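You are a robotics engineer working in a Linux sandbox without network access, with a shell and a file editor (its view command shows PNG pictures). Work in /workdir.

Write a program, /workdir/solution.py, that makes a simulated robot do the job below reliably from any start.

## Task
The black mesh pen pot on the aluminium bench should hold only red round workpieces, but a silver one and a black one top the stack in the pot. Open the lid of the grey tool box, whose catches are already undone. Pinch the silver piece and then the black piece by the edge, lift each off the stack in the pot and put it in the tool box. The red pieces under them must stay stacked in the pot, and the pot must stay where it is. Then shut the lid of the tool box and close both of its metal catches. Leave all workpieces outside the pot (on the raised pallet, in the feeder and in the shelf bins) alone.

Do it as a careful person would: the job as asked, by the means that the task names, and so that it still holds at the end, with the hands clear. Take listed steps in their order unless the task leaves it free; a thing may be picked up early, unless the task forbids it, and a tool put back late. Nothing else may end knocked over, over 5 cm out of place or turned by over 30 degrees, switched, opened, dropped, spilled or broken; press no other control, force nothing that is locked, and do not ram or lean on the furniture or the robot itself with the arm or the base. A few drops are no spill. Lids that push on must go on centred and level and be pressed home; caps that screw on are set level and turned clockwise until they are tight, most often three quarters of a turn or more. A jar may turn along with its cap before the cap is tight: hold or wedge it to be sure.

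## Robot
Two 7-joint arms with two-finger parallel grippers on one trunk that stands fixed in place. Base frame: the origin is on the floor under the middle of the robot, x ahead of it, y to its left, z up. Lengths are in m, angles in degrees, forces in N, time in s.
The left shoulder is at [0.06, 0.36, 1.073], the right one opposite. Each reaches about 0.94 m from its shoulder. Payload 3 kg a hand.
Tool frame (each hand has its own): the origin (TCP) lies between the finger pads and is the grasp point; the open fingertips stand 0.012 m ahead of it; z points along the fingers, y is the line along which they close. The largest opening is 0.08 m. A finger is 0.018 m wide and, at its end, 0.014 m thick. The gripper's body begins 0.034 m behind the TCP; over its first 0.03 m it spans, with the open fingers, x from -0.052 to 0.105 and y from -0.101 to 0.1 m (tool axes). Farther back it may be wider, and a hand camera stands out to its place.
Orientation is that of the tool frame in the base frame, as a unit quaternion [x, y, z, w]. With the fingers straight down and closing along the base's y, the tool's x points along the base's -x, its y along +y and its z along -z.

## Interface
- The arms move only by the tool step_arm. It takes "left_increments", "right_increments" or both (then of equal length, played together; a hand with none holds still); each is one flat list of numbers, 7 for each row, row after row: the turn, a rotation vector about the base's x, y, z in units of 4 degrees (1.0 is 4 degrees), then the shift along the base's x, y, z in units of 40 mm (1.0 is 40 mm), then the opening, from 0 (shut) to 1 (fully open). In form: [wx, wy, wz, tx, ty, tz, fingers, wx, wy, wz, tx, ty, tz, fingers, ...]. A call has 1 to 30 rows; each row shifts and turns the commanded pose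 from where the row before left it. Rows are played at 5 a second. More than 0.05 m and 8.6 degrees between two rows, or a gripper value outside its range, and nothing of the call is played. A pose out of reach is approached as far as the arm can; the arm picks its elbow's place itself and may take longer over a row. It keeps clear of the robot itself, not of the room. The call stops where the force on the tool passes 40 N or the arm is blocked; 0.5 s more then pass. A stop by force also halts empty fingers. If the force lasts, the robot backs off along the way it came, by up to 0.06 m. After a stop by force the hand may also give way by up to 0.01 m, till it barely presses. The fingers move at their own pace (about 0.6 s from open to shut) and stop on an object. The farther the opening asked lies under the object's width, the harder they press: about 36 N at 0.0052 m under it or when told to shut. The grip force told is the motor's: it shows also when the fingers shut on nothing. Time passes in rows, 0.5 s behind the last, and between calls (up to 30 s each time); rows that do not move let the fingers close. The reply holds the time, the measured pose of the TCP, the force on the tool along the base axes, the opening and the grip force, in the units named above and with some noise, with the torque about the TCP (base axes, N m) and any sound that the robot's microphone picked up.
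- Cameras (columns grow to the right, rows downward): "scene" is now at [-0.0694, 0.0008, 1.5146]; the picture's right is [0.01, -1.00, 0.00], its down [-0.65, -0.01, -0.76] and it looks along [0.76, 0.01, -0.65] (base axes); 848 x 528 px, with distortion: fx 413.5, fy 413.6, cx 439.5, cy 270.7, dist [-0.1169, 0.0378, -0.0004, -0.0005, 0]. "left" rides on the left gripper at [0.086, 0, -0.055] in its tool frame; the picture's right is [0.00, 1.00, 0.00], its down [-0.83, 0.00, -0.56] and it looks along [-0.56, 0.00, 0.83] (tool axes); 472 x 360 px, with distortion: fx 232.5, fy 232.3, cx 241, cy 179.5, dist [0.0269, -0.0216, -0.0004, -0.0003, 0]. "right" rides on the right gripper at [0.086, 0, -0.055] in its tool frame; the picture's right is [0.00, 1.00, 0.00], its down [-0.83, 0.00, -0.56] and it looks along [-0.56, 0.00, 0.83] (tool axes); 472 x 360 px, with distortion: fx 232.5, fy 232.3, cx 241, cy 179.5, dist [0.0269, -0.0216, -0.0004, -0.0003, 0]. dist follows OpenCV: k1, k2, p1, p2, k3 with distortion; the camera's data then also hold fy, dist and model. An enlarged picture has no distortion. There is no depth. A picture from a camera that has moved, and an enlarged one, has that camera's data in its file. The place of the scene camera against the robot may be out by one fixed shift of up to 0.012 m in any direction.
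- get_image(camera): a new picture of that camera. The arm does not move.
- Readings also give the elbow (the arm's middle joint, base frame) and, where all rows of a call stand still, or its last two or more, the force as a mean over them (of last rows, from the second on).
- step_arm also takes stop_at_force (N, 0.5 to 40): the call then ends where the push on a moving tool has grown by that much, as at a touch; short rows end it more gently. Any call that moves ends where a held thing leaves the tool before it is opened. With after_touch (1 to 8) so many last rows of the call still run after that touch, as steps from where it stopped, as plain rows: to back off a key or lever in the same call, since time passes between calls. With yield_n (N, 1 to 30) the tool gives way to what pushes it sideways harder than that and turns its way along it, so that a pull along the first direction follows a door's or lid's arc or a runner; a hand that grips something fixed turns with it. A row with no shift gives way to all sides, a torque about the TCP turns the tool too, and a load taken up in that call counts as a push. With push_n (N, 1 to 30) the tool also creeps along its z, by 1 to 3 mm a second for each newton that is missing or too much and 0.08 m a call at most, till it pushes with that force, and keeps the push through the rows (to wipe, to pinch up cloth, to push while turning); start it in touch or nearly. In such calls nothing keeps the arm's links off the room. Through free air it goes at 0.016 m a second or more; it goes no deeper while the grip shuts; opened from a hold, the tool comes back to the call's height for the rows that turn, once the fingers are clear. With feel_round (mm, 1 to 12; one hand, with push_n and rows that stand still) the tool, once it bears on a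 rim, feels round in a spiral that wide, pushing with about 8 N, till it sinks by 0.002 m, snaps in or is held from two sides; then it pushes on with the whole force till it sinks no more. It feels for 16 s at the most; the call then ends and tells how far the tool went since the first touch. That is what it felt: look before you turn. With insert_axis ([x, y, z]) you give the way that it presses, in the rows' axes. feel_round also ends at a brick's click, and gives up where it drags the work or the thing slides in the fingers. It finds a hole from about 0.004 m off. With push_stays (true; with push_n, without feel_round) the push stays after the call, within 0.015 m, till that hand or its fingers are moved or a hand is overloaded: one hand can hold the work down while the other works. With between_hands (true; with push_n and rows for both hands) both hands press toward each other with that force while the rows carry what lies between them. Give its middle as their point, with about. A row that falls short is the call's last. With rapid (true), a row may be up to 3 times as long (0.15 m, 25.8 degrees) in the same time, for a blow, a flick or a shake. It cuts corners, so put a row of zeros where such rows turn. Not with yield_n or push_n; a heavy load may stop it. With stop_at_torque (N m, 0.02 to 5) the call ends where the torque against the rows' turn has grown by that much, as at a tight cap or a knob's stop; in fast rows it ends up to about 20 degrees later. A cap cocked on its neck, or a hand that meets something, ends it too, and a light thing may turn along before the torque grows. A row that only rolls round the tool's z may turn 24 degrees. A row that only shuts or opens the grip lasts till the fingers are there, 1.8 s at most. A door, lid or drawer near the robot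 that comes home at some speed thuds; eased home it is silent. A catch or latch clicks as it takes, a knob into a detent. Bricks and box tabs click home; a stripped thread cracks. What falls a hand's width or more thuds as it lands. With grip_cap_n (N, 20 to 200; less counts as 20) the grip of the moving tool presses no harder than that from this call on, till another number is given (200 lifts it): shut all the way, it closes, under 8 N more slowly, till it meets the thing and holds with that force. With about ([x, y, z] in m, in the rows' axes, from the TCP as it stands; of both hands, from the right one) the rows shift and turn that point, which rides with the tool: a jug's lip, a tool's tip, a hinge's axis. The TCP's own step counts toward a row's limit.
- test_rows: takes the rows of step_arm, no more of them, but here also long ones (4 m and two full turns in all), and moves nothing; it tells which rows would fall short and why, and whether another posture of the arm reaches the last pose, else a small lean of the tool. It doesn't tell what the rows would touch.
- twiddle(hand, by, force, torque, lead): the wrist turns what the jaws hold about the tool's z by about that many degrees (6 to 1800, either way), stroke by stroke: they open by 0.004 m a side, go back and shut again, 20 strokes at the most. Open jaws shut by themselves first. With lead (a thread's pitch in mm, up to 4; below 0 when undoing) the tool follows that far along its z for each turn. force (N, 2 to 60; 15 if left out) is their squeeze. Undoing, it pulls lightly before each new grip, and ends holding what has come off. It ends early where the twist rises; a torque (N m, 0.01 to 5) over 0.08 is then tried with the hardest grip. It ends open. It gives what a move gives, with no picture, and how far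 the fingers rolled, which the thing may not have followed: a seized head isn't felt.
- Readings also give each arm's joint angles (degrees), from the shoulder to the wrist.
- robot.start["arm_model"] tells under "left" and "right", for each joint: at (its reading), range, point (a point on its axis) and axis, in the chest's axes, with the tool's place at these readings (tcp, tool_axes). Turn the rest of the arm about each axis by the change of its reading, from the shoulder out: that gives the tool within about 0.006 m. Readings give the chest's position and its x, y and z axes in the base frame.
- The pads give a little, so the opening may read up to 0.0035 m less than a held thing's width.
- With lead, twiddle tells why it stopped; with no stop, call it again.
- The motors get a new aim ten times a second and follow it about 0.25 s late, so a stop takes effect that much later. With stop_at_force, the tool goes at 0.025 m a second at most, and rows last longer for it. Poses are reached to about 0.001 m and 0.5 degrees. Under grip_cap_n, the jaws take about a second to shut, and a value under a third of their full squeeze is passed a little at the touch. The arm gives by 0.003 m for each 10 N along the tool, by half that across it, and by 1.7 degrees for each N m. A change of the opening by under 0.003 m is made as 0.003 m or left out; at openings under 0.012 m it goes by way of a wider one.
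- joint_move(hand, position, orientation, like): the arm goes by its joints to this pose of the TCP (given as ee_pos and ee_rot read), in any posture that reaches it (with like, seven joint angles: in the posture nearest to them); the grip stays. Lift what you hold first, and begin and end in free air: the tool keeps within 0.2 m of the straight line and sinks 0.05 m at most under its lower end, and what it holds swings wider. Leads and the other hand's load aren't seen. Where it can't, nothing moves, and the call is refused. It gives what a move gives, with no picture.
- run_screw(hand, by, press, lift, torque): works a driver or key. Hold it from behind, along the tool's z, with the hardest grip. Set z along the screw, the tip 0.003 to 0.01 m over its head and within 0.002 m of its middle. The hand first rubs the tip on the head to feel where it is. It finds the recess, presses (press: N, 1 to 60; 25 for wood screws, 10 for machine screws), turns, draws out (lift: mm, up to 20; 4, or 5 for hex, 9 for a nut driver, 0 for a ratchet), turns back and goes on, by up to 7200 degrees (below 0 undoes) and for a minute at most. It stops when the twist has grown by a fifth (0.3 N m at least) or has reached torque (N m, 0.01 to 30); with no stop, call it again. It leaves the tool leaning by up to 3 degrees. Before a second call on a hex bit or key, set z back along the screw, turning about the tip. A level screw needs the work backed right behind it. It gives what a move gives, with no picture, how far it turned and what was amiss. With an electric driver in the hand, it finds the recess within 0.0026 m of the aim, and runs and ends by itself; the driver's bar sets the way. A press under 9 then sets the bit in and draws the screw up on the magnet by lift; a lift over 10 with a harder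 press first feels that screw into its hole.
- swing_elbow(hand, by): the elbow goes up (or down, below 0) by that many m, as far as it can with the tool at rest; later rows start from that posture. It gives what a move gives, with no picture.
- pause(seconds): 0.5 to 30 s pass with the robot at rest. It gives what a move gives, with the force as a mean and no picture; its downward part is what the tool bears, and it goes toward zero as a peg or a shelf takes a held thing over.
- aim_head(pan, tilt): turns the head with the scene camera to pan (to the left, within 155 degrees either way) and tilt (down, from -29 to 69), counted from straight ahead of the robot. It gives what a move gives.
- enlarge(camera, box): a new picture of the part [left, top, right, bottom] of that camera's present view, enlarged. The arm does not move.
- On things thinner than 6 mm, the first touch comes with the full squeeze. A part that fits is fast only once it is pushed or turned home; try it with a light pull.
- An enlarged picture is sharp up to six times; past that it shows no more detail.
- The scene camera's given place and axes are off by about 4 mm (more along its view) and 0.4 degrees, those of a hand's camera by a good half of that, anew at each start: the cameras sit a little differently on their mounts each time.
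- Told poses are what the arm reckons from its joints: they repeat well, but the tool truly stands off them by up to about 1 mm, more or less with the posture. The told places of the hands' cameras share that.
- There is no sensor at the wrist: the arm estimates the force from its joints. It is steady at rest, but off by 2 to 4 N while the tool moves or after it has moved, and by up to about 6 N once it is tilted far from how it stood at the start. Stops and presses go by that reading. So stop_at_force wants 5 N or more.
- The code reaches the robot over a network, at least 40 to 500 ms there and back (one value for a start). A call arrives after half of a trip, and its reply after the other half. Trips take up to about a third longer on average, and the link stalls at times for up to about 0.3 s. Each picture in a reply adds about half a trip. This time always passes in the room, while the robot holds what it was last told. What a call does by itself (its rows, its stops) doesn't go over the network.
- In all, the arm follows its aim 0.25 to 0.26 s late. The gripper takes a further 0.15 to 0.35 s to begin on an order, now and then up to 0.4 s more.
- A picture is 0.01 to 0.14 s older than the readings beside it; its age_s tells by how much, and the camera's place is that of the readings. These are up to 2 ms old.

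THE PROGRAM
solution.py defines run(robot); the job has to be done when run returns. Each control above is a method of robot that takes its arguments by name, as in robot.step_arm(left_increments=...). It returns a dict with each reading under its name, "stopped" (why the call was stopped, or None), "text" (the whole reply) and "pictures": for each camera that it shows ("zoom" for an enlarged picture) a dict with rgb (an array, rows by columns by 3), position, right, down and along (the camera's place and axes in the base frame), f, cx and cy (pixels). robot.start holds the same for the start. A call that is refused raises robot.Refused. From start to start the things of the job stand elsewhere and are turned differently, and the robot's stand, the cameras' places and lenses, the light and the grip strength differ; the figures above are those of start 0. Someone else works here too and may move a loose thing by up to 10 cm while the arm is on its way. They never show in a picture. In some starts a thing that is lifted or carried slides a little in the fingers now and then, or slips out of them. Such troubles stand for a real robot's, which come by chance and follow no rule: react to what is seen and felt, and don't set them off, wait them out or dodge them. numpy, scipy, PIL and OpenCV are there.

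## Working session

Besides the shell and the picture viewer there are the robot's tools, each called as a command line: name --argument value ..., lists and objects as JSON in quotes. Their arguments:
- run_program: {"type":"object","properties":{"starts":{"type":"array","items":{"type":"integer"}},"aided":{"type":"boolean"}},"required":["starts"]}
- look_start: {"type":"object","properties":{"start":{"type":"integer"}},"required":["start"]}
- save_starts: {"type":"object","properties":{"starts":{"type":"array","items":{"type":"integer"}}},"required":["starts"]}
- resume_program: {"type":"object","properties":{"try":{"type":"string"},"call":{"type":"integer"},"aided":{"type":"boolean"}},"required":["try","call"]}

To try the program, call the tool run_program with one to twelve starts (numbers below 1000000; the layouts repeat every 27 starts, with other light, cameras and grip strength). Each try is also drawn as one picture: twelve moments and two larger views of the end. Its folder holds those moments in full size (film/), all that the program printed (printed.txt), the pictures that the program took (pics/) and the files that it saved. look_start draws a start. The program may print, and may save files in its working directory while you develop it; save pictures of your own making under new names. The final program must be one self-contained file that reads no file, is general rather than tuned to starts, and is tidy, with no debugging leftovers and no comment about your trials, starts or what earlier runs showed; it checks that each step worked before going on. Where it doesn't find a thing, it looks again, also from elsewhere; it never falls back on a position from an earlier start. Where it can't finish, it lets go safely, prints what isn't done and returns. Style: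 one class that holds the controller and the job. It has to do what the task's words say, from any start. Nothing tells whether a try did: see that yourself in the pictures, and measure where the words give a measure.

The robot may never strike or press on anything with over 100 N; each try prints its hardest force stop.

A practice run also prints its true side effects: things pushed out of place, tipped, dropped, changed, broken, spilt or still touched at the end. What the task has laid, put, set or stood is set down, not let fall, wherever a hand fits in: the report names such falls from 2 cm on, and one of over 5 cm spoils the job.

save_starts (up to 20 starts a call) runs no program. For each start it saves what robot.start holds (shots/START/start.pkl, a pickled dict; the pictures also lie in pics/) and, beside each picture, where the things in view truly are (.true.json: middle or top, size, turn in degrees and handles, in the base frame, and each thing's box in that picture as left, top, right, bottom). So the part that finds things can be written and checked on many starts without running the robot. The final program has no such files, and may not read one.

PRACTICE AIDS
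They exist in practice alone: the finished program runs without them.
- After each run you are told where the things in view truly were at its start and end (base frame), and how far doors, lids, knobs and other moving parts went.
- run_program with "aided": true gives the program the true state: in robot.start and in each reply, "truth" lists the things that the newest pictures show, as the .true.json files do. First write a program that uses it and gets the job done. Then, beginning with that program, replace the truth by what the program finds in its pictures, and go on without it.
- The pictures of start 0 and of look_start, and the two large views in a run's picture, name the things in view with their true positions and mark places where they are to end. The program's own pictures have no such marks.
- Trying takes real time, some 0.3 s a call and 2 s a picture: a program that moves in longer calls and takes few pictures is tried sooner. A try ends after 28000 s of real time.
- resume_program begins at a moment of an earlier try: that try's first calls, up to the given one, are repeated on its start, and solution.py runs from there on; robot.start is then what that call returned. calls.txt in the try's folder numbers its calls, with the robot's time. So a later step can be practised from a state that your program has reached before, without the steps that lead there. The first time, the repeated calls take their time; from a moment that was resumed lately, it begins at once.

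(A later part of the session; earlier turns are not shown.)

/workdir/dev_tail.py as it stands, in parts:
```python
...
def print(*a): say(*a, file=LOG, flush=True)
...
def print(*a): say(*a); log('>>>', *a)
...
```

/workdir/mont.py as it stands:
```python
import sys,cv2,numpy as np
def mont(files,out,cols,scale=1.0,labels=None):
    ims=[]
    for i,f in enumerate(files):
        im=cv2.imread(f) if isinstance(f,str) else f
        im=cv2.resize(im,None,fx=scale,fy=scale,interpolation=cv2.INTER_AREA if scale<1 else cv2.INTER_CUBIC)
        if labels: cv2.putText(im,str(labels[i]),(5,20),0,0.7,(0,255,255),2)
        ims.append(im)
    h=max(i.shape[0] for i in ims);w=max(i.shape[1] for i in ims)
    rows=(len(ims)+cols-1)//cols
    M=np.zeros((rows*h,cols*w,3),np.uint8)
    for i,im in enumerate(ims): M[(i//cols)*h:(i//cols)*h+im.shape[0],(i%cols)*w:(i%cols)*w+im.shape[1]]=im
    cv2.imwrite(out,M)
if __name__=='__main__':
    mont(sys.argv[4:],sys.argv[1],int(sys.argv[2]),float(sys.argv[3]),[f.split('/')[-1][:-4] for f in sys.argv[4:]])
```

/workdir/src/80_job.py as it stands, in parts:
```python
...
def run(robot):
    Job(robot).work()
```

run_program --starts '[300,301,302,303,304,305,306,307,308,309,310,311]'

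```text
start 300: the program ran to its end; ended at 190 s after 119 calls; force stops 0; side effects: none; picture: runs/038_start300/film.png
truly, at the start (base frame, m): tool box lid middle [0.629, -0.106, 0.946], turned to -0.0 degrees (shut 0.0, open 105.0); round workpiece middle [0.877, 0.057, 0.897], turned -135.0 degrees; tool box middle [0.628, -0.104, 0.841], turned -47.0 degrees; round workpiece middle [0.877, 0.057, 0.874], turned -135.0 degrees; tool box left catch middle [0.624, 0.066, 0.861], turned to 100.0 degrees (shut 0.0, open 100.0); tool box right catch middle [0.459, -0.086, 0.861], turned to 100.0 degrees (shut 0.0, open 100.0); round workpiece middle [0.877, 0.057, 0.852], turned -135.0 degrees
truly, at the end (base frame, m): tool box lid middle [0.636, -0.112, 0.946], turned to -0.0 degrees (shut 0.0, open 105.0); round workpiece middle [0.556, -0.133, 0.795], turned 17.0 degrees; tool box middle [0.635, -0.111, 0.841], turned -48.0 degrees; round workpiece middle [0.645, -0.076, 0.795], turned -162.0 degrees; tool box left catch middle [0.645, 0.044, 0.901], turned to 0.0 degrees (shut 0.0, open 100.0); tool box right catch middle [0.48, -0.107, 0.901], turned to 0.0 degrees (shut 0.0, open 100.0)
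truly, parts that move: tool box lid turns from 0 (shut) to 105 (open) degrees: -0 at the start, -0 to 105 on the way, -0 at the end; tool box left catch turns from 0 (shut) to 100 (open) degrees: 100 at the start, -0 to 100 on the way, 0 at the end; tool box right catch turns from 0 (shut) to 100 (open) degrees: 100 at the start, -0 to 100 on the way, 0 at the end; main switch turns from 0 (shut) to 90 (open) degrees: 0 at the start, 0 to 0 on the way, 0 at the end; FEED key slides from 0 (shut) to 2 (open) mm: -0 at the start, -0 to -0 on the way, -0 at the end; TEST key slides from 0 (shut) to 2 (open) mm: -0 at the start, -0 to -0 on the way, -0 at the end; emergency stop button slides from 0 (shut) to 6 (open) mm: 0 at the start, 0 to 0 on the way, 0 at the end; top bench drawer unit drawer slides from 0 (shut) to 455 (open) mm: 0 at the start, 0 to 0 on the way, 0 at the end
The job is done.

start 301: the program ran to its end; ended at 205 s after 118 calls; force stops 0; side effects: none; picture: runs/038_start301/film.png
truly, at the start (base frame, m): tool box lid middle [0.469, -0.114, 0.946], turned to -0.0 degrees (shut 0.0, open 105.0); round workpiece middle [0.48, 0.21, 0.897], turned -90.0 degrees; tool box middle [0.467, -0.114, 0.841], turned -18.0 degrees; round workpiece middle [0.48, 0.21, 0.874], turned -90.0 degrees; tool box left catch middle [0.379, 0.032, 0.861], turned to 100.0 degrees (shut 0.0, open 100.0); tool box right catch middle [0.311, -0.182, 0.861], turned to 100.0 degrees (shut 0.0, open 100.0); round workpiece middle [0.48, 0.21, 0.852], turned -90.0 degrees
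truly, at the end (base frame, m): tool box lid middle [0.471, -0.118, 0.946], turned to -0.0 degrees (shut 0.0, open 105.0); tool box middle [0.469, -0.117, 0.841], turned -18.0 degrees; tool box left catch middle [0.401, 0.022, 0.901], turned to 0.0 degrees (shut 0.0, open 100.0); tool box right catch middle [0.332, -0.191, 0.901], turned to 0.0 degrees (shut 0.0, open 100.0); round workpiece middle [0.48, 0.21, 0.852], turned -90.0 degrees
truly, parts that move: tool box lid turns from 0 (shut) to 105 (open) degrees: -0 at the start, -0 to 105 on the way, -0 at the end; tool box left catch turns from 0 (shut) to 100 (open) degrees: 100 at the start, -0 to 100 on the way, 0 at the end; tool box right catch turns from 0 (shut) to 100 (open) degrees: 100 at the start, -0 to 100 on the way, 0 at the end; top bench drawer unit drawer slides from 0 (shut) to 455 (open) mm: 0 at the start, 0 to 0 on the way, 0 at the end; main switch turns from 0 (shut) to 90 (open) degrees: 0 at the start, 0 to 0 on the way, 0 at the end; FEED key slides from 0 (shut) to 2 (open) mm: -0 at the start, -0 to -0 on the way, -0 at the end; emergency stop button slides from 0 (shut) to 6 (open) mm: 0 at the start, 0 to 0 on the way, 0 at the end; TEST key slides from 0 (shut) to 2 (open) mm: -0 at the start, -0 to -0 on the way, -0 at the end
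The job is done.

start 302: the program ran to its end; ended at 226 s after 118 calls; force stops 0; side effects: none; picture: runs/038_start302/film.png
truly, at the start (base frame, m): tool box lid middle [0.498, -0.134, 0.946], turned to -0.0 degrees (shut 0.0, open 105.0); round workpiece middle [0.53, 0.21, 0.897], turned -90.0 degrees; tool box middle [0.498, -0.136, 0.841], turned 89.0 degrees; round workpiece middle [0.53, 0.21, 0.874], turned -90.0 degrees; tool box left catch middle [0.383, -0.262, 0.861], turned to 100.0 degrees (shut 0.0, open 100.0); tool box right catch middle [0.607, -0.266, 0.861], turned to 100.0 degrees (shut 0.0, open 100.0); round workpiece middle [0.53, 0.21, 0.852], turned -90.0 degrees
truly, at the end (base frame, m): tool box lid middle [0.5, -0.128, 0.946], turned to -0.0 degrees (shut 0.0, open 105.0); round workpiece middle [0.423, -0.164, 0.795], turned -92.0 degrees; tool box middle [0.5, -0.129, 0.841], turned 89.0 degrees; round workpiece middle [0.529, -0.161, 0.795], turned -112.0 degrees; tool box left catch middle [0.386, -0.235, 0.901], turned to 0.0 degrees (shut 0.0, open 100.0); tool box right catch middle [0.61, -0.239, 0.901], turned to 0.0 degrees (shut 0.0, open 100.0); round workpiece middle [0.53, 0.21, 0.852], turned -90.0 degrees
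truly, parts that move: tool box lid turns from 0 (shut) to 105 (open) degrees: -0 at the start, -0 to 105 on the way, -0 at the end; tool box left catch turns from 0 (shut) to 100 (open) degrees: 100 at the start, -0 to 100 on the way, 0 at the end; tool box right catch turns from 0 (shut) to 100 (open) degrees: 100 at the start, -0 to 100 on the way, 0 at the end; emergency stop button slides from 0 (shut) to 6 (open) mm: 0 at the start, 0 to 0 on the way, 0 at the end; TEST key slides from 0 (shut) to 2 (open) mm: -0 at the start, -0 to -0 on the way, -0 at the end; FEED key slides from 0 (shut) to 2 (open) mm: -0 at the start, -0 to -0 on the way, -0 at the end; main switch turns from 0 (shut) to 90 (open) degrees: 0 at the start, 0 to 0 on the way, 0 at the end; top bench drawer unit drawer slides from 0 (shut) to 455 (open) mm: 0 at the start, 0 to 0 on the way, 0 at the end
The job is done.

start 303: the program ran to its end; ended at 235 s after 123 calls; force stops 0; side effects: none; picture: runs/038_start303/film.png
truly, at the start (base frame, m): tool box lid middle [0.5, -0.043, 0.946], turned to -0.0 degrees (shut 0.0, open 105.0); round workpiece middle [0.48, 0.21, 0.897], turned -90.0 degrees; tool box middle [0.5, -0.041, 0.841], turned -93.0 degrees; round workpiece middle [0.48, 0.21, 0.874], turned -90.0 degrees; tool box left catch middle [0.619, 0.081, 0.861], turned to 100.0 degrees (shut 0.0, open 100.0); tool box right catch middle [0.395, 0.093, 0.861], turned to 100.0 degrees (shut 0.0, open 100.0); round workpiece middle [0.48, 0.21, 0.852], turned -90.0 degrees
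truly, at the end (base frame, m): tool box lid middle [0.502, -0.049, 0.946], turned to -0.0 degrees (shut 0.0, open 105.0); tool box middle [0.502, -0.047, 0.841], turned -93.0 degrees; tool box left catch middle [0.62, 0.054, 0.901], turned to 0.0 degrees (shut 0.0, open 100.0); tool box right catch middle [0.396, 0.066, 0.901], turned to 0.0 degrees (shut 0.0, open 100.0); round workpiece middle [0.48, 0.21, 0.852], turned -90.0 degrees
truly, parts that move: tool box lid turns from 0 (shut) to 105 (open) degrees: -0 at the start, -0 to 105 on the way, -0 at the end; tool box left catch turns from 0 (shut) to 100 (open) degrees: 100 at the start, -0 to 100 on the way, 0 at the end; tool box right catch turns from 0 (shut) to 100 (open) degrees: 100 at the start, -0 to 100 on the way, 0 at the end; main switch turns from 0 (shut) to 90 (open) degrees: 0 at the start, 0 to 0 on the way, 0 at the end; FEED key slides from 0 (shut) to 2 (open) mm: -0 at the start, -0 to -0 on the way, -0 at the end; emergency stop button slides from 0 (shut) to 6 (open) mm: 0 at the start, 0 to 0 on the way, 0 at the end; TEST key slides from 0 (shut) to 2 (open) mm: -0 at the start, -0 to -0 on the way, -0 at the end; top bench drawer unit drawer slides from 0 (shut) to 455 (open) mm: 0 at the start, 0 to 0 on the way, 0 at the end
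The job is done.

start 304: the program ran to its end; ended at 205 s after 119 calls; force stops 0; side effects: none; picture: runs/038_start304/film.png
truly, at the start (base frame, m): tool box lid middle [0.468, 0.018, 0.946], turned to -0.0 degrees (shut 0.0, open 105.0); round workpiece middle [0.48, 0.26, 0.897], turned -90.0 degrees; tool box middle [0.468, 0.02, 0.841], turned -97.0 degrees; round workpiece middle [0.48, 0.26, 0.874], turned -90.0 degrees; tool box left catch middle [0.595, 0.134, 0.861], turned to 100.0 degrees (shut 0.0, open 100.0); tool box right catch middle [0.372, 0.16, 0.861], turned to 100.0 degrees (shut 0.0, open 100.0); round workpiece middle [0.48, 0.26, 0.852], turned -90.0 degrees
truly, at the end (base frame, m): tool box lid middle [0.467, 0.013, 0.946], turned to -0.0 degrees (shut 0.0, open 105.0); tool box middle [0.468, 0.015, 0.841], turned -97.0 degrees; tool box left catch middle [0.592, 0.108, 0.901], turned to 0.0 degrees (shut 0.0, open 100.0); tool box right catch middle [0.37, 0.135, 0.901], turned to 0.0 degrees (shut 0.0, open 100.0); round workpiece middle [0.48, 0.26, 0.852], turned -90.0 degrees
truly, parts that move: tool box lid turns from 0 (shut) to 105 (open) degrees: -0 at the start, -0 to 105 on the way, -0 at the end; tool box left catch turns from 0 (shut) to 100 (open) degrees: 100 at the start, -0 to 100 on the way, 0 at the end; tool box right catch turns from 0 (shut) to 100 (open) degrees: 100 at the start, -0 to 100 on the way, 0 at the end; main switch turns from 0 (shut) to 90 (open) degrees: 0 at the start, 0 to 0 on the way, 0 at the end; emergency stop button slides from 0 (shut) to 6 (open) mm: 0 at the start, 0 to 0 on the way, 0 at the end; FEED key slides from 0 (shut) to 2 (open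) mm: -0 at the start, -0 to -0 on the way, -0 at the end; TEST key slides from 0 (shut) to 2 (open) mm: -0 at the start, -0 to -0 on the way, -0 at the end; top bench drawer unit drawer slides from 0 (shut) to 455 (open) mm: 0 at the start, 0 to 0 on the way, 0 at the end
The job is done.

start 305: the program ran to its end; ended at 366 s after 190 calls; force stops 0; side effects: none; picture: runs/038_start305/film.png
truly, at the start (base frame, m): tool box lid middle [0.463, -0.129, 0.946], turned to -0.0 degrees (shut 0.0, open 105.0); round workpiece middle [0.48, 0.21, 0.897], turned -90.0 degrees; tool box middle [0.464, -0.127, 0.841], turned -138.0 degrees; round workpiece middle [0.48, 0.21, 0.874], turned -90.0 degrees; tool box left catch middle [0.634, -0.123, 0.861], turned to 100.0 degrees (shut 0.0, open 100.0); tool box right catch middle [0.483, 0.042, 0.861], turned to 100.0 degrees (shut 0.0, open 100.0); round workpiece middle [0.48, 0.21, 0.852], turned -90.0 degrees; round workpiece middle [0.48, 0.21, 0.829], turned -90.0 degrees; emergency stop button middle [0.825, -0.268, 0.859], slid to 0.0 (shut 0.0, open 0.006)
truly, at the end (base frame, m): tool box lid middle [0.458, -0.131, 0.946], turned to -0.0 degrees (shut 0.0, open 105.0); tool box middle [0.46, -0.129, 0.841], turned -138.0 degrees; tool box left catch middle [0.614, -0.14, 0.901], turned to 0.0 degrees (shut 0.0, open 100.0); tool box right catch middle [0.463, 0.026, 0.901], turned to 0.0 degrees (shut 0.0, open 100.0); round workpiece middle [0.482, 0.21, 0.852], turned -91.0 degrees
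truly, parts that move: tool box lid turns from 0 (shut) to 105 (open) degrees: -0 at the start, -0 to 105 on the way, -0 at the end; tool box left catch turns from 0 (shut) to 100 (open) degrees: 100 at the start, -0 to 100 on the way, 0 at the end; tool box right catch turns from 0 (shut) to 100 (open) degrees: 100 at the start, -0 to 100 on the way, 0 at the end; emergency stop button slides from 0 (shut) to 6 (open) mm: 0 at the start, 0 to 0 on the way, 0 at the end; main switch turns from 0 (shut) to 90 (open) degrees: 0 at the start, 0 to 0 on the way, 0 at the end; FEED key slides from 0 (shut) to 2 (open) mm: -0 at the start, -0 to -0 on the way, -0 at the end; TEST key slides from 0 (shut) to 2 (open) mm: -0 at the start, -0 to -0 on the way, -0 at the end; top bench drawer unit drawer slides from 0 (shut) to 455 (open) mm: 0 at the start, 0 to 0 on the way, 0 at the end
While trying to put the silver piece in the box: the piece slipped from the fingers.
While trying to put the silver piece in the box: the piece slipped from the fingers.
The job is done.

start 306: the program ran to its end; ended at 234 s after 120 calls; force stops 0; side effects: none; picture: runs/038_start306/film.png
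truly, at the start (base frame, m): tool box lid middle [0.588, -0.069, 0.946], turned to -0.0 degrees (shut 0.0, open 105.0); round workpiece middle [0.58, 0.21, 0.897], turned -90.0 degrees; tool box middle [0.588, -0.067, 0.841], turned -107.0 degrees; round workpiece middle [0.58, 0.21, 0.874], turned -90.0 degrees; tool box left catch middle [0.732, 0.023, 0.861], turned to 100.0 degrees (shut 0.0, open 100.0); tool box right catch middle [0.518, 0.088, 0.861], turned to 100.0 degrees (shut 0.0, open 100.0); round workpiece middle [0.58, 0.21, 0.852], turned -90.0 degrees
truly, at the end (base frame, m): tool box lid middle [0.586, -0.073, 0.946], turned to -0.0 degrees (shut 0.0, open 105.0); tool box middle [0.587, -0.072, 0.841], turned -107.0 degrees; tool box left catch middle [0.725, 0.0, 0.901], turned to 0.0 degrees (shut 0.0, open 100.0); tool box right catch middle [0.51, 0.063, 0.901], turned to 0.0 degrees (shut 0.0, open 100.0); round workpiece middle [0.58, 0.21, 0.852], turned -90.0 degrees
truly, parts that move: tool box lid turns from 0 (shut) to 105 (open) degrees: -0 at the start, -0 to 105 on the way, -0 at the end; tool box left catch turns from 0 (shut) to 100 (open) degrees: 100 at the start, -0 to 100 on the way, 0 at the end; tool box right catch turns from 0 (shut) to 100 (open) degrees: 100 at the start, -0 to 100 on the way, 0 at the end; main switch turns from 0 (shut) to 90 (open) degrees: 0 at the start, 0 to 0 on the way, 0 at the end; top bench drawer unit drawer slides from 0 (shut) to 455 (open) mm: 0 at the start, 0 to 0 on the way, 0 at the end; FEED key slides from 0 (shut) to 2 (open) mm: -0 at the start, -0 to -0 on the way, -0 at the end; TEST key slides from 0 (shut) to 2 (open) mm: -0 at the start, -0 to -0 on the way,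 -0 at the end; emergency stop button slides from 0 (shut) to 6 (open) mm: 0 at the start, 0 to 0 on the way, 0 at the end
The job is done.

start 307: the program ran to its end; ended at 212 s after 120 calls; force stops 0; side effects: none; picture: runs/038_start307/film.png
truly, at the start (base frame, m): tool box lid middle [0.471, -0.044, 0.946], turned to -0.0 degrees (shut 0.0, open 105.0); round workpiece middle [0.48, 0.26, 0.897], turned -90.0 degrees; tool box middle [0.469, -0.044, 0.841], turned 21.0 degrees; round workpiece middle [0.48, 0.26, 0.874], turned -90.0 degrees; tool box left catch middle [0.31, 0.015, 0.861], turned to 100.0 degrees (shut 0.0, open 100.0); tool box right catch middle [0.389, -0.194, 0.861], turned to 100.0 degrees (shut 0.0, open 100.0); round workpiece middle [0.48, 0.26, 0.852], turned -90.0 degrees
truly, at the end (base frame, m): tool box lid middle [0.474, -0.04, 0.946], turned to -0.0 degrees (shut 0.0, open 105.0); tool box middle [0.472, -0.041, 0.841], turned 20.0 degrees; tool box left catch middle [0.333, 0.027, 0.901], turned to 0.0 degrees (shut 0.0, open 100.0); tool box right catch middle [0.411, -0.183, 0.901], turned to 0.0 degrees (shut 0.0, open 100.0); round workpiece middle [0.48, 0.26, 0.852], turned -90.0 degrees
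truly, parts that move: tool box lid turns from 0 (shut) to 105 (open) degrees: -0 at the start, -0 to 105 on the way, -0 at the end; tool box left catch turns from 0 (shut) to 100 (open) degrees: 100 at the start, -0 to 100 on the way, 0 at the end; tool box right catch turns from 0 (shut) to 100 (open) degrees: 100 at the start, -0 to 100 on the way, 0 at the end; main switch turns from 0 (shut) to 90 (open) degrees: 0 at the start, 0 to 0 on the way, 0 at the end; FEED key slides from 0 (shut) to 2 (open) mm: -0 at the start, -0 to -0 on the way, -0 at the end; TEST key slides from 0 (shut) to 2 (open) mm: -0 at the start, -0 to -0 on the way, -0 at the end; emergency stop button slides from 0 (shut) to 6 (open) mm: 0 at the start, 0 to 0 on the way, 0 at the end; top bench drawer unit drawer slides from 0 (shut) to 455 (open) mm: 0 at the start, 0 to 0 on the way, 0 at the end
The job is done.

start 308: the program ran to its end; ended at 213 s after 115 calls; force stops 0; side effects: none; picture: runs/038_start308/film.png
truly, at the start (base frame, m): tool box lid middle [0.51, -0.093, 0.946], turned to -0.0 degrees (shut 0.0, open 105.0); round workpiece middle [0.53, 0.26, 0.897], turned -90.0 degrees; tool box middle [0.509, -0.092, 0.841], turned -39.0 degrees; round workpiece middle [0.53, 0.26, 0.874], turned -90.0 degrees; tool box left catch middle [0.478, 0.076, 0.861], turned to 100.0 degrees (shut 0.0, open 100.0); tool box right catch middle [0.339, -0.099, 0.861], turned to 100.0 degrees (shut 0.0, open 100.0); round workpiece middle [0.53, 0.26, 0.852], turned -90.0 degrees
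truly, at the end (base frame, m): tool box lid middle [0.513, -0.093, 0.946], turned to -0.0 degrees (shut 0.0, open 105.0); round workpiece middle [0.535, -0.014, 0.795], turned -129.0 degrees; tool box middle [0.512, -0.092, 0.841], turned -39.0 degrees; round workpiece middle [0.466, -0.097, 0.795], turned -128.0 degrees; tool box left catch middle [0.498, 0.062, 0.901], turned to 0.0 degrees (shut 0.0, open 100.0); tool box right catch middle [0.358, -0.113, 0.901], turned to 0.0 degrees (shut 0.0, open 100.0); round workpiece middle [0.53, 0.26, 0.852], turned -90.0 degrees
truly, parts that move: tool box lid turns from 0 (shut) to 105 (open) degrees: -0 at the start, -0 to 105 on the way, -0 at the end; tool box left catch turns from 0 (shut) to 100 (open) degrees: 100 at the start, -0 to 100 on the way, 0 at the end; tool box right catch turns from 0 (shut) to 100 (open) degrees: 100 at the start, -0 to 100 on the way, 0 at the end; top bench drawer unit drawer slides from 0 (shut) to 455 (open) mm: 0 at the start, 0 to 0 on the way, 0 at the end; emergency stop button slides from 0 (shut) to 6 (open) mm: 0 at the start, 0 to 0 on the way, 0 at the end; TEST key slides from 0 (shut) to 2 (open) mm: -0 at the start, -0 to -0 on the way, -0 at the end; FEED key slides from 0 (shut) to 2 (open) mm: -0 at the start, -0 to -0 on the way, -0 at the end; main switch turns from 0 (shut) to 90 (open) degrees: 0 at the start, 0 to 0 on the way, 0 at the end
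The job is done.

start 309: the program ran to its end; ended at 208 s after 126 calls; force stops 0; side effects: none; picture: runs/038_start309/film.png
truly, at the start (base frame, m): tool box lid middle [0.52, -0.137, 0.946], turned to -0.0 degrees (shut 0.0, open 105.0); round workpiece middle [0.48, 0.21, 0.897], turned -90.0 degrees; tool box middle [0.521, -0.139, 0.841], turned 113.0 degrees; round workpiece middle [0.48, 0.21, 0.874], turned -90.0 degrees; tool box left catch middle [0.466, -0.3, 0.861], turned to 100.0 degrees (shut 0.0, open 100.0); tool box right catch middle [0.673, -0.214, 0.861], turned to 100.0 degrees (shut 0.0, open 100.0); round workpiece middle [0.48, 0.21, 0.852], turned -90.0 degrees
truly, at the end (base frame, m): tool box lid middle [0.52, -0.131, 0.946], turned to -0.0 degrees (shut 0.0, open 105.0); round workpiece middle [0.537, -0.086, 0.795], turned -107.0 degrees; tool box middle [0.521, -0.133, 0.841], turned 112.0 degrees; round workpiece middle [0.599, -0.123, 0.795], turned -117.0 degrees; tool box left catch middle [0.458, -0.275, 0.901], turned to 0.0 degrees (shut 0.0, open 100.0); tool box right catch middle [0.665, -0.19, 0.901], turned to 0.0 degrees (shut 0.0, open 100.0); round workpiece middle [0.481, 0.21, 0.852], turned -90.0 degrees
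truly, parts that move: tool box lid turns from 0 (shut) to 105 (open) degrees: -0 at the start, -0 to 105 on the way, -0 at the end; tool box left catch turns from 0 (shut) to 100 (open) degrees: 100 at the start, -0 to 100 on the way, 0 at the end; tool box right catch turns from 0 (shut) to 100 (open) degrees: 100 at the start, -0 to 100 on the way, 0 at the end; emergency stop button slides from 0 (shut) to 6 (open) mm: 0 at the start, 0 to 0 on the way, 0 at the end; TEST key slides from 0 (shut) to 2 (open) mm: -0 at the start, -0 to -0 on the way, -0 at the end; FEED key slides from 0 (shut) to 2 (open) mm: -0 at the start, -0 to -0 on the way, -0 at the end; main switch turns from 0 (shut) to 90 (open) degrees: 0 at the start, 0 to 0 on the way, 0 at the end; top bench drawer unit drawer slides from 0 (shut) to 455 (open) mm: 0 at the start, 0 to 0 on the way, 0 at the end
The job is done.

start 310: the program ran to its end; ended at 203 s after 116 calls; force stops 0; side effects: none; picture: runs/038_start310/film.png
truly, at the start (base frame, m): tool box lid middle [0.59, -0.231, 0.946], turned to -0.0 degrees (shut 0.0, open 105.0); round workpiece middle [0.53, 0.21, 0.897], turned -90.0 degrees; tool box middle [0.59, -0.229, 0.841], turned -85.0 degrees; round workpiece middle [0.53, 0.21, 0.874], turned -90.0 degrees; tool box left catch middle [0.69, -0.091, 0.861], turned to 100.0 degrees (shut 0.0, open 100.0); tool box right catch middle [0.466, -0.112, 0.861], turned to 100.0 degrees (shut 0.0, open 100.0); round workpiece middle [0.53, 0.21, 0.852], turned -90.0 degrees
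truly, at the end (base frame, m): tool box lid middle [0.587, -0.234, 0.946], turned to -0.0 degrees (shut 0.0, open 105.0); round workpiece middle [0.658, -0.19, 0.795], turned -136.0 degrees; tool box middle [0.587, -0.232, 0.841], turned -84.0 degrees; round workpiece middle [0.557, -0.202, 0.795], turned -125.0 degrees; tool box left catch middle [0.688, -0.114, 0.901], turned to 0.0 degrees (shut 0.0, open 100.0); tool box right catch middle [0.465, -0.136, 0.901], turned to 0.0 degrees (shut 0.0, open 100.0); round workpiece middle [0.53, 0.21, 0.852], turned -90.0 degrees
truly, parts that move: tool box lid turns from 0 (shut) to 105 (open) degrees: -0 at the start, -0 to 105 on the way, -0 at the end; tool box left catch turns from 0 (shut) to 100 (open) degrees: 100 at the start, -0 to 100 on the way, 0 at the end; tool box right catch turns from 0 (shut) to 100 (open) degrees: 100 at the start, -0 to 100 on the way, 0 at the end; main switch turns from 0 (shut) to 90 (open) degrees: 0 at the start, 0 to 0 on the way, 0 at the end; top bench drawer unit drawer slides from 0 (shut) to 455 (open) mm: 0 at the start, 0 to 0 on the way, 0 at the end; emergency stop button slides from 0 (shut) to 6 (open) mm: 0 at the start, 0 to 0 on the way, 0 at the end; feeder pusher slides from 0 (shut) to 75 (open) mm: 0 at the start, 0 to 0 on the way, 0 at the end; FEED key slides from 0 (shut) to 2 (open) mm: -0 at the start, -0 to -0 on the way, -0 at the end
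The job is done.

start 311: the program ran to its end; ended at 224 s after 120 calls; force stops 0; side effects: none; picture: runs/038_start311/film.png
truly, at the start (base frame, m): tool box lid middle [0.48, -0.176, 0.946], turned to -0.0 degrees (shut 0.0, open 105.0); round workpiece middle [0.48, 0.16, 0.897], turned -90.0 degrees; tool box middle [0.478, -0.177, 0.841], turned 23.0 degrees; round workpiece middle [0.48, 0.16, 0.874], turned -90.0 degrees; tool box left catch middle [0.317, -0.123, 0.861], turned to 100.0 degrees (shut 0.0, open 100.0); tool box right catch middle [0.404, -0.33, 0.861], turned to 100.0 degrees (shut 0.0, open 100.0); round workpiece middle [0.48, 0.16, 0.852], turned -90.0 degrees; round workpiece middle [0.48, 0.16, 0.829], turned -90.0 degrees
truly, at the end (base frame, m): tool box lid middle [0.484, -0.173, 0.946], turned to -0.0 degrees (shut 0.0, open 105.0); tool box middle [0.482, -0.173, 0.841], turned 23.0 degrees; tool box left catch middle [0.34, -0.112, 0.901], turned to 0.0 degrees (shut 0.0, open 100.0); tool box right catch middle [0.427, -0.318, 0.901], turned to 0.0 degrees (shut 0.0, open 100.0); round workpiece middle [0.48, 0.16, 0.852], turned -90.0 degrees
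truly, parts that move: tool box lid turns from 0 (shut) to 105 (open) degrees: -0 at the start, -0 to 105 on the way, -0 at the end; tool box left catch turns from 0 (shut) to 100 (open) degrees: 100 at the start, -0 to 100 on the way, 0 at the end; tool box right catch turns from 0 (shut) to 100 (open) degrees: 100 at the start, -0 to 100 on the way, 0 at the end; main switch turns from 0 (shut) to 90 (open) degrees: 0 at the start, 0 to 0 on the way, 0 at the end; FEED key slides from 0 (shut) to 2 (open) mm: -0 at the start, -0 to -0 on the way, -0 at the end; TEST key slides from 0 (shut) to 2 (open) mm: -0 at the start, -0 to -0 on the way, -0 at the end; emergency stop button slides from 0 (shut) to 6 (open) mm: 0 at the start, 0 to 0 on the way, 0 at the end; top bench drawer unit drawer slides from 0 (shut) to 455 (open) mm: 0 at the start, 0 to 0 on the way, 0 at the end
The job is done.
```

```bash
cd /workdir && export OMP_NUM_THREADS=1; cat pm.py; for s in 301 305; do ls runs/038_start$s/pics | grep png | tr '\n' ' '; echo; done; for s in $(seq 300 311); do cmp solution.py runs/038_start$s/solution.py; done; grep -n -i "thud\|left the tool" runs/038_start3*/calls.txt | cut -c1-250
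```

```text
import sys,cv2,glob
from mont import mont
# pm.py cols scale run:n,n ...  montage of saved pictures
ims=[];lab=[]
for a in sys.argv[3:]:
    run,ns=a.split(':')
    for n in ns.split(','):
        f=glob.glob(f'runs/{run}/pics/{int(n):03d}_*.png')[0]; im=cv2.imread(f)
        if 'scene' in f: im=im[40:400,200:672]
        ims.append(im); lab.append(run[9:]+':'+n)
mont(ims,'v/a.png',int(sys.argv[1]),float(sys.argv[2]),lab)
000_left.png 000_right.png 000_scene.png 001_left.png 002_right.png 009_scene.png 010_left.png 011_right.png 016_scene.png 017_right.png 028_scene.png 029_right.png 033_scene.png 034_left.png 035_right.png 039_scene.png 040_left.png 043_scene.png 044_left.png 050_left.png 054_scene.png 055_left.png 062_left.png 066_scene.png 067_left.png 069_scene.png 070_left.png 077_left.png 081_scene.png 082_left.png 089_left.png 098_scene.png 099_right.png 108_scene.png 109_right.png 111_scene.png 112_right.png 127_scene.png 128_left.png 
000_left.png 000_right.png 000_scene.png 001_left.png 002_right.png 009_scene.png 010_left.png 011_right.png 016_scene.png 017_left.png 028_scene.png 029_left.png 034_scene.png 035_left.png 036_right.png 040_scene.png 041_left.png 044_scene.png 045_left.png 055_scene.png 056_left.png 057_right.png 062_left.png 066_left.png 070_scene.png 071_left.png 074_scene.png 075_left.png 081_left.png 084_scene.png 085_left.png 093_scene.png 094_left.png 095_right.png 096_scene.png 097_left.png 098_right.png 102_right.png 112_left.png 116_scene.png 117_left.png 120_scene.png 121_left.png 126_left.png 132_scene.png 133_left.png 140_left.png 148_scene.png 149_right.png 152_scene.png 153_right.png 159_right.png 164_scene.png 165_right.png 171_right.png 176_scene.png 177_right.png 187_scene.png 188_right.png 197_scene.png 198_left.png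 205_scene.png 206_left.png 
```

View /workdir/runs/038_start305/film.png

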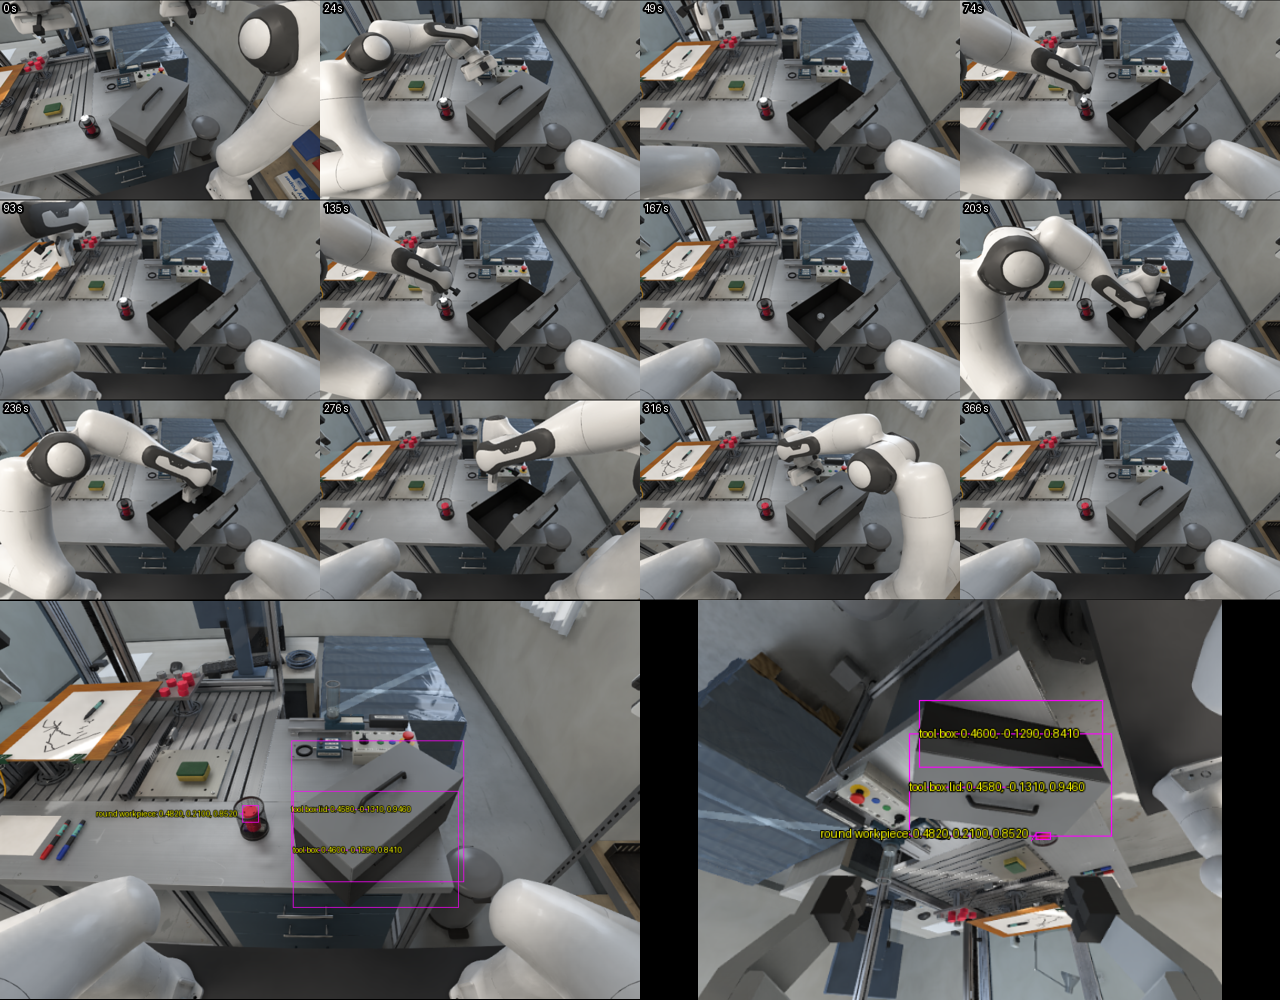

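```bash
cd /workdir && export OMP_NUM_THREADS=1; python3 - <<'E'
import glob,os,subprocess
args=[]
for s in range(300,312):
    fs=sorted(os.path.basename(f) for f in glob.glob(f'runs/038_start{s}/pics/*.png'))
    ns=[(int(f[:3]),f[4:-4]) for f in fs]
    have={n for n,_ in ns}
    single=[n for n,c in ns if c!='scene' and n-1 not in have and n+1 not in have]
    args.append(f'038_start{s}:{single[-1]}')
print(args)
subprocess.run(['python3','pm.py','4','0.8']+args)
E
sed -n 44,112p runs/038_start305/calls.txt | cut -c1-170
```

```text
['038_start300:97', '038_start301:89', '038_start302:100', '038_start303:92', '038_start304:93', '038_start305:171', '038_start306:93', '038_start307:101', '038_start308:93', '038_start309:108', '038_start310:92', '038_start311:97']
44 84.7 s joint_move
45 87.1 s joint_move
46 87.3 s get_image
47 87.6 s get_image
48 87.9 s get_image
49 93.4 s joint_move
50 94.9 s joint_move
51 96.4 s step_arm
52 96.6 s get_image
53 108.9 s joint_move
54 111.5 s joint_move
55 111.7 s get_image
56 129.6 s joint_move
57 131.1 s joint_move
58 131.3 s get_image
59 131.7 s get_image
60 133.6 s step_arm
61 135.0 s step_arm
62 135.2 s get_image
63 135.6 s get_image
64 136.8 s step_arm
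65 139.1 s step_arm
66 141.1 s step_arm
67 144.4 s step_arm
68 144.6 s get_image
69 148.5 s joint_move
70 150.3 s joint_move
71 150.5 s get_image
72 150.9 s get_image
73 154.2 s step_arm
74 155.1 s step_arm
75 156.2 s joint_move
76 158.7 s joint_move
77 160.9 s joint_move
78 163.2 s joint_move
79 163.4 s get_image
80 163.8 s get_image
81 164.1 s get_image
82 167.2 s get_image
83 167.5 s get_image
84 167.8 s get_image
85 171.2 s joint_move
86 172.8 s joint_move
87 174.2 s joint_move
88 174.4 s get_image
89 179.2 s joint_move
90 180.8 s joint_move
91 183.3 s joint_move
92 185.4 s joint_move
93 187.3 s joint_move
94 188.4 s joint_move
95 189.9 s step_arm
96 190.1 s get_image
97 200.8 s joint_move
98 203.2 s joint_move
99 203.4 s get_image
100 203.7 s get_image
101 205.2 s step_arm
102 206.7 s step_arm
103 206.9 s get_image
104 207.2 s get_image
105 208.3 s step_arm
106 210.6 s step_arm
107 212.2 s step_arm
108 214.7 s step_arm
109 214.9 s get_image
110 218.1 s joint_move
111 220.0 s joint_move
112 221.8 s joint_move
```

View /workdir/v/a.png

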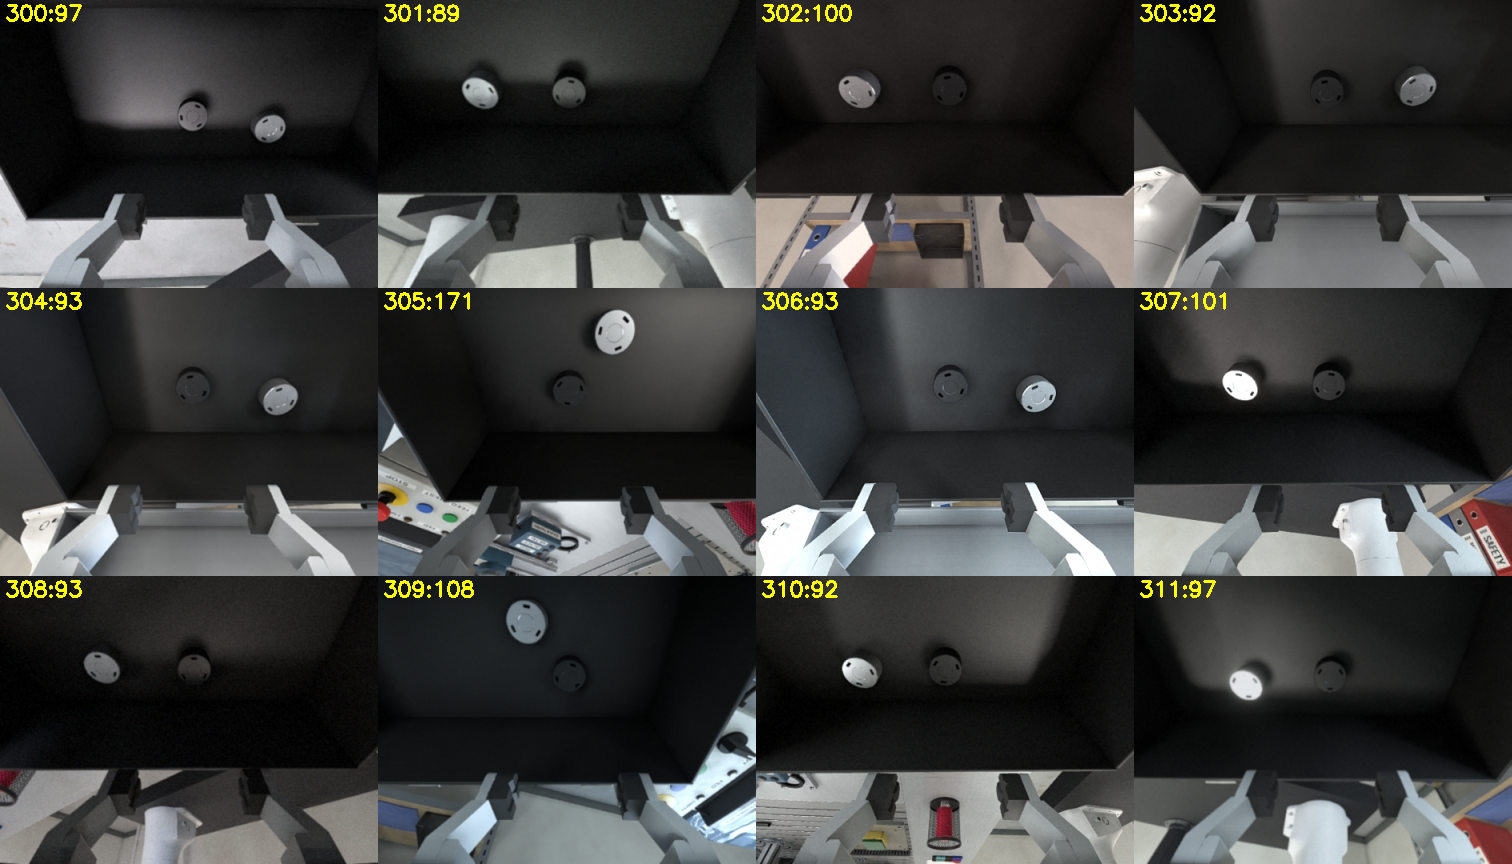

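```bash
cd /workdir && export OMP_NUM_THREADS=1; ls runs/038_start300/film; python3 - <<'E'
import glob,cv2
from mont import mont
ims=[];lab=[]
for s in range(300,312):
    im=cv2.imread(f'runs/038_start{s}/film.png')[600:1000,0:640]
    ims.append(im);lab.append(str(s))
mont(ims,'v/b.png',3,0.8,lab)
E
python3 -m pyflakes solution.py 2>&1 | head; grep -n "open(\|pickle\|truth\|imwrite\|log(" solution.py
```

```text
00_0s.png
01_17s.png
02_35s.png
03_47s.png
04_61s.png
05_77s.png
06_94s.png
07_105s.png
08_118s.png
09_147s.png
10_167s.png
11_190s.png
python3.13: No module named pyflakes
309:        shade = np.log(cv2.GaussianBlur(rgb.mean(2), (0, 0), 0.8) + 25)
```

View /workdir/v/b.png

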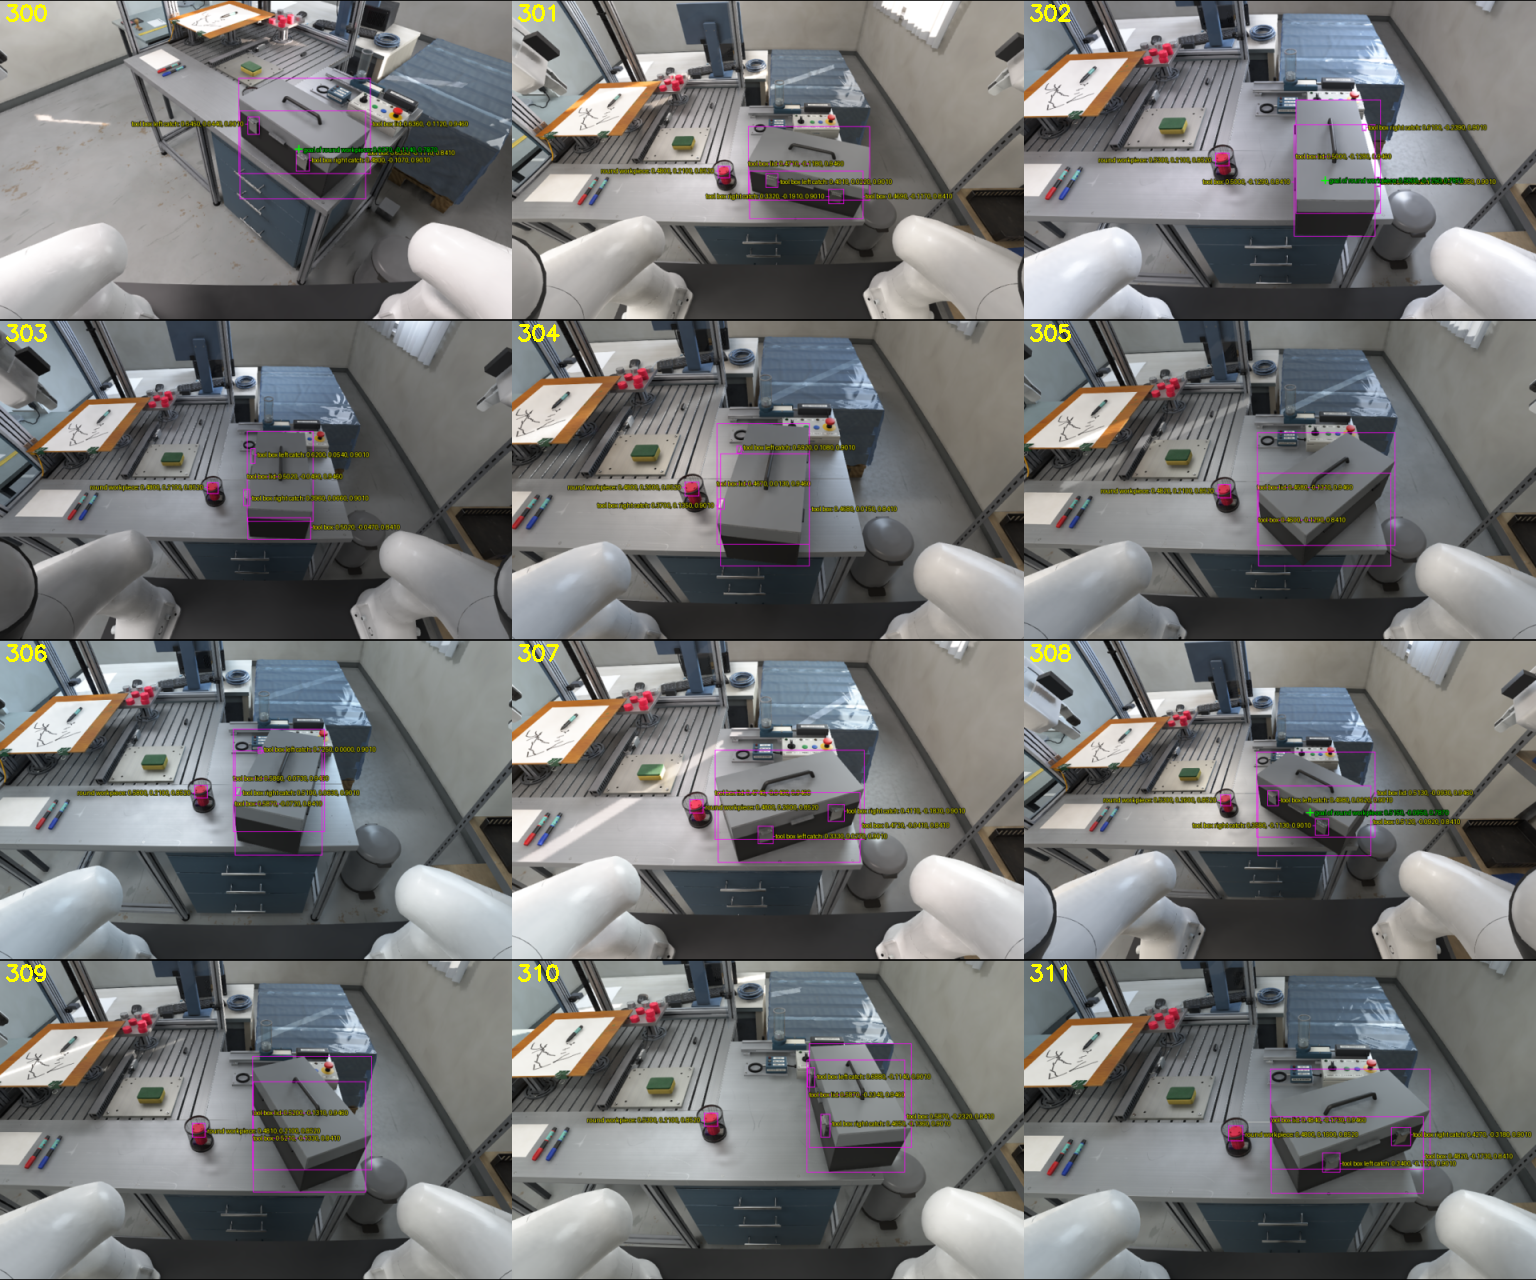

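```bash
cd /workdir && export OMP_NUM_THREADS=1; python3 - <<'E'
import glob,os,subprocess
fs=sorted(os.path.basename(f) for f in glob.glob('runs/038_start300/pics/*.png'))
ns=[int(f[:3]) for f in fs if 'scene' not in f and int(f[:3])>70]
print(ns)
subprocess.run(['python3','pm.py','4','0.8','038_start300:'+','.join(map(str,ns))])
E
```

```text
[75, 78, 85, 90, 97, 107, 117, 120, 130]
```

View /workdir/v/a.png

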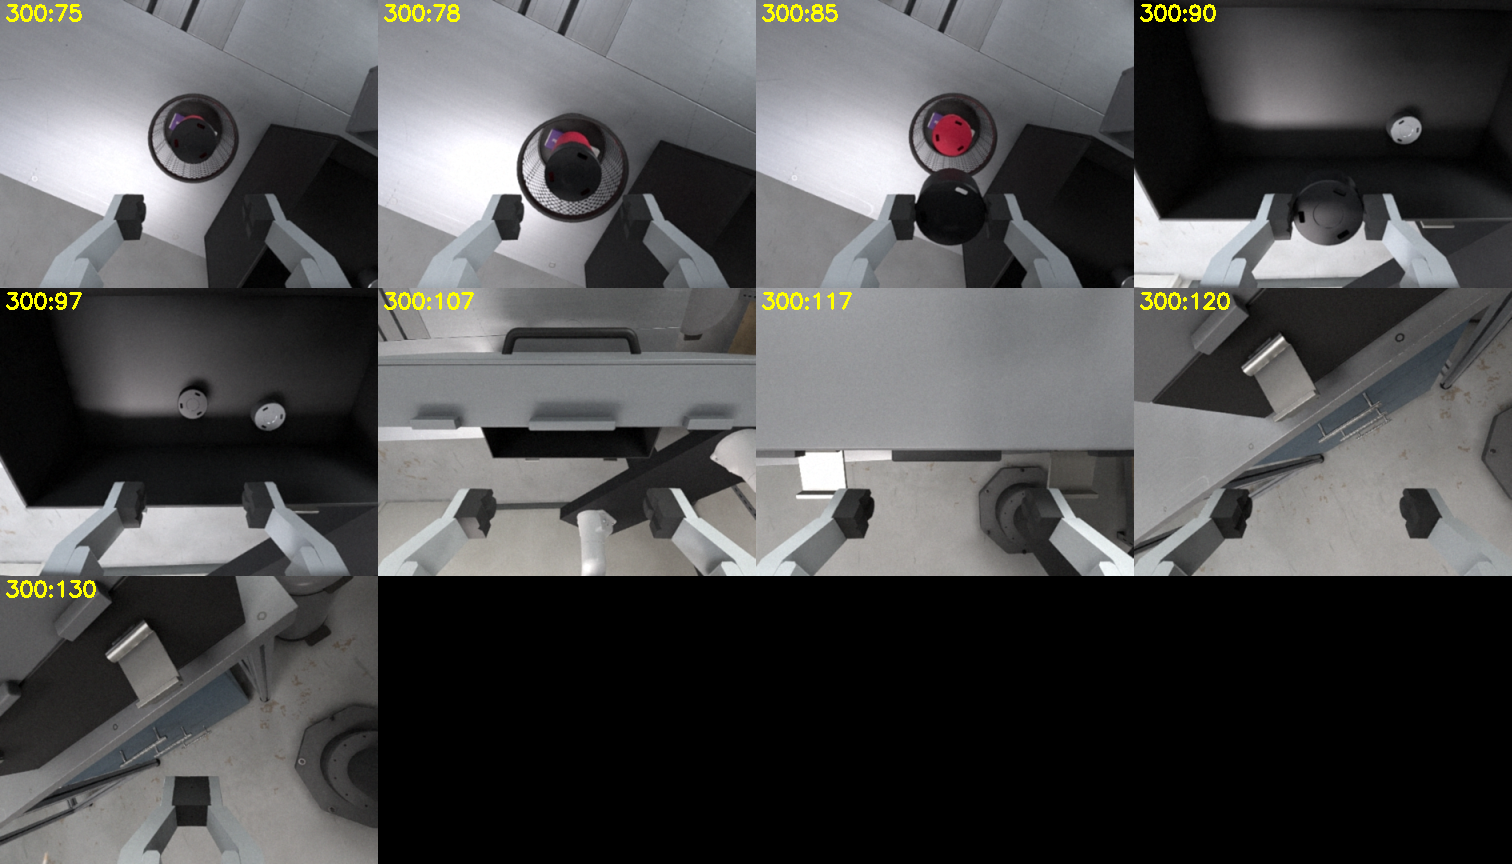

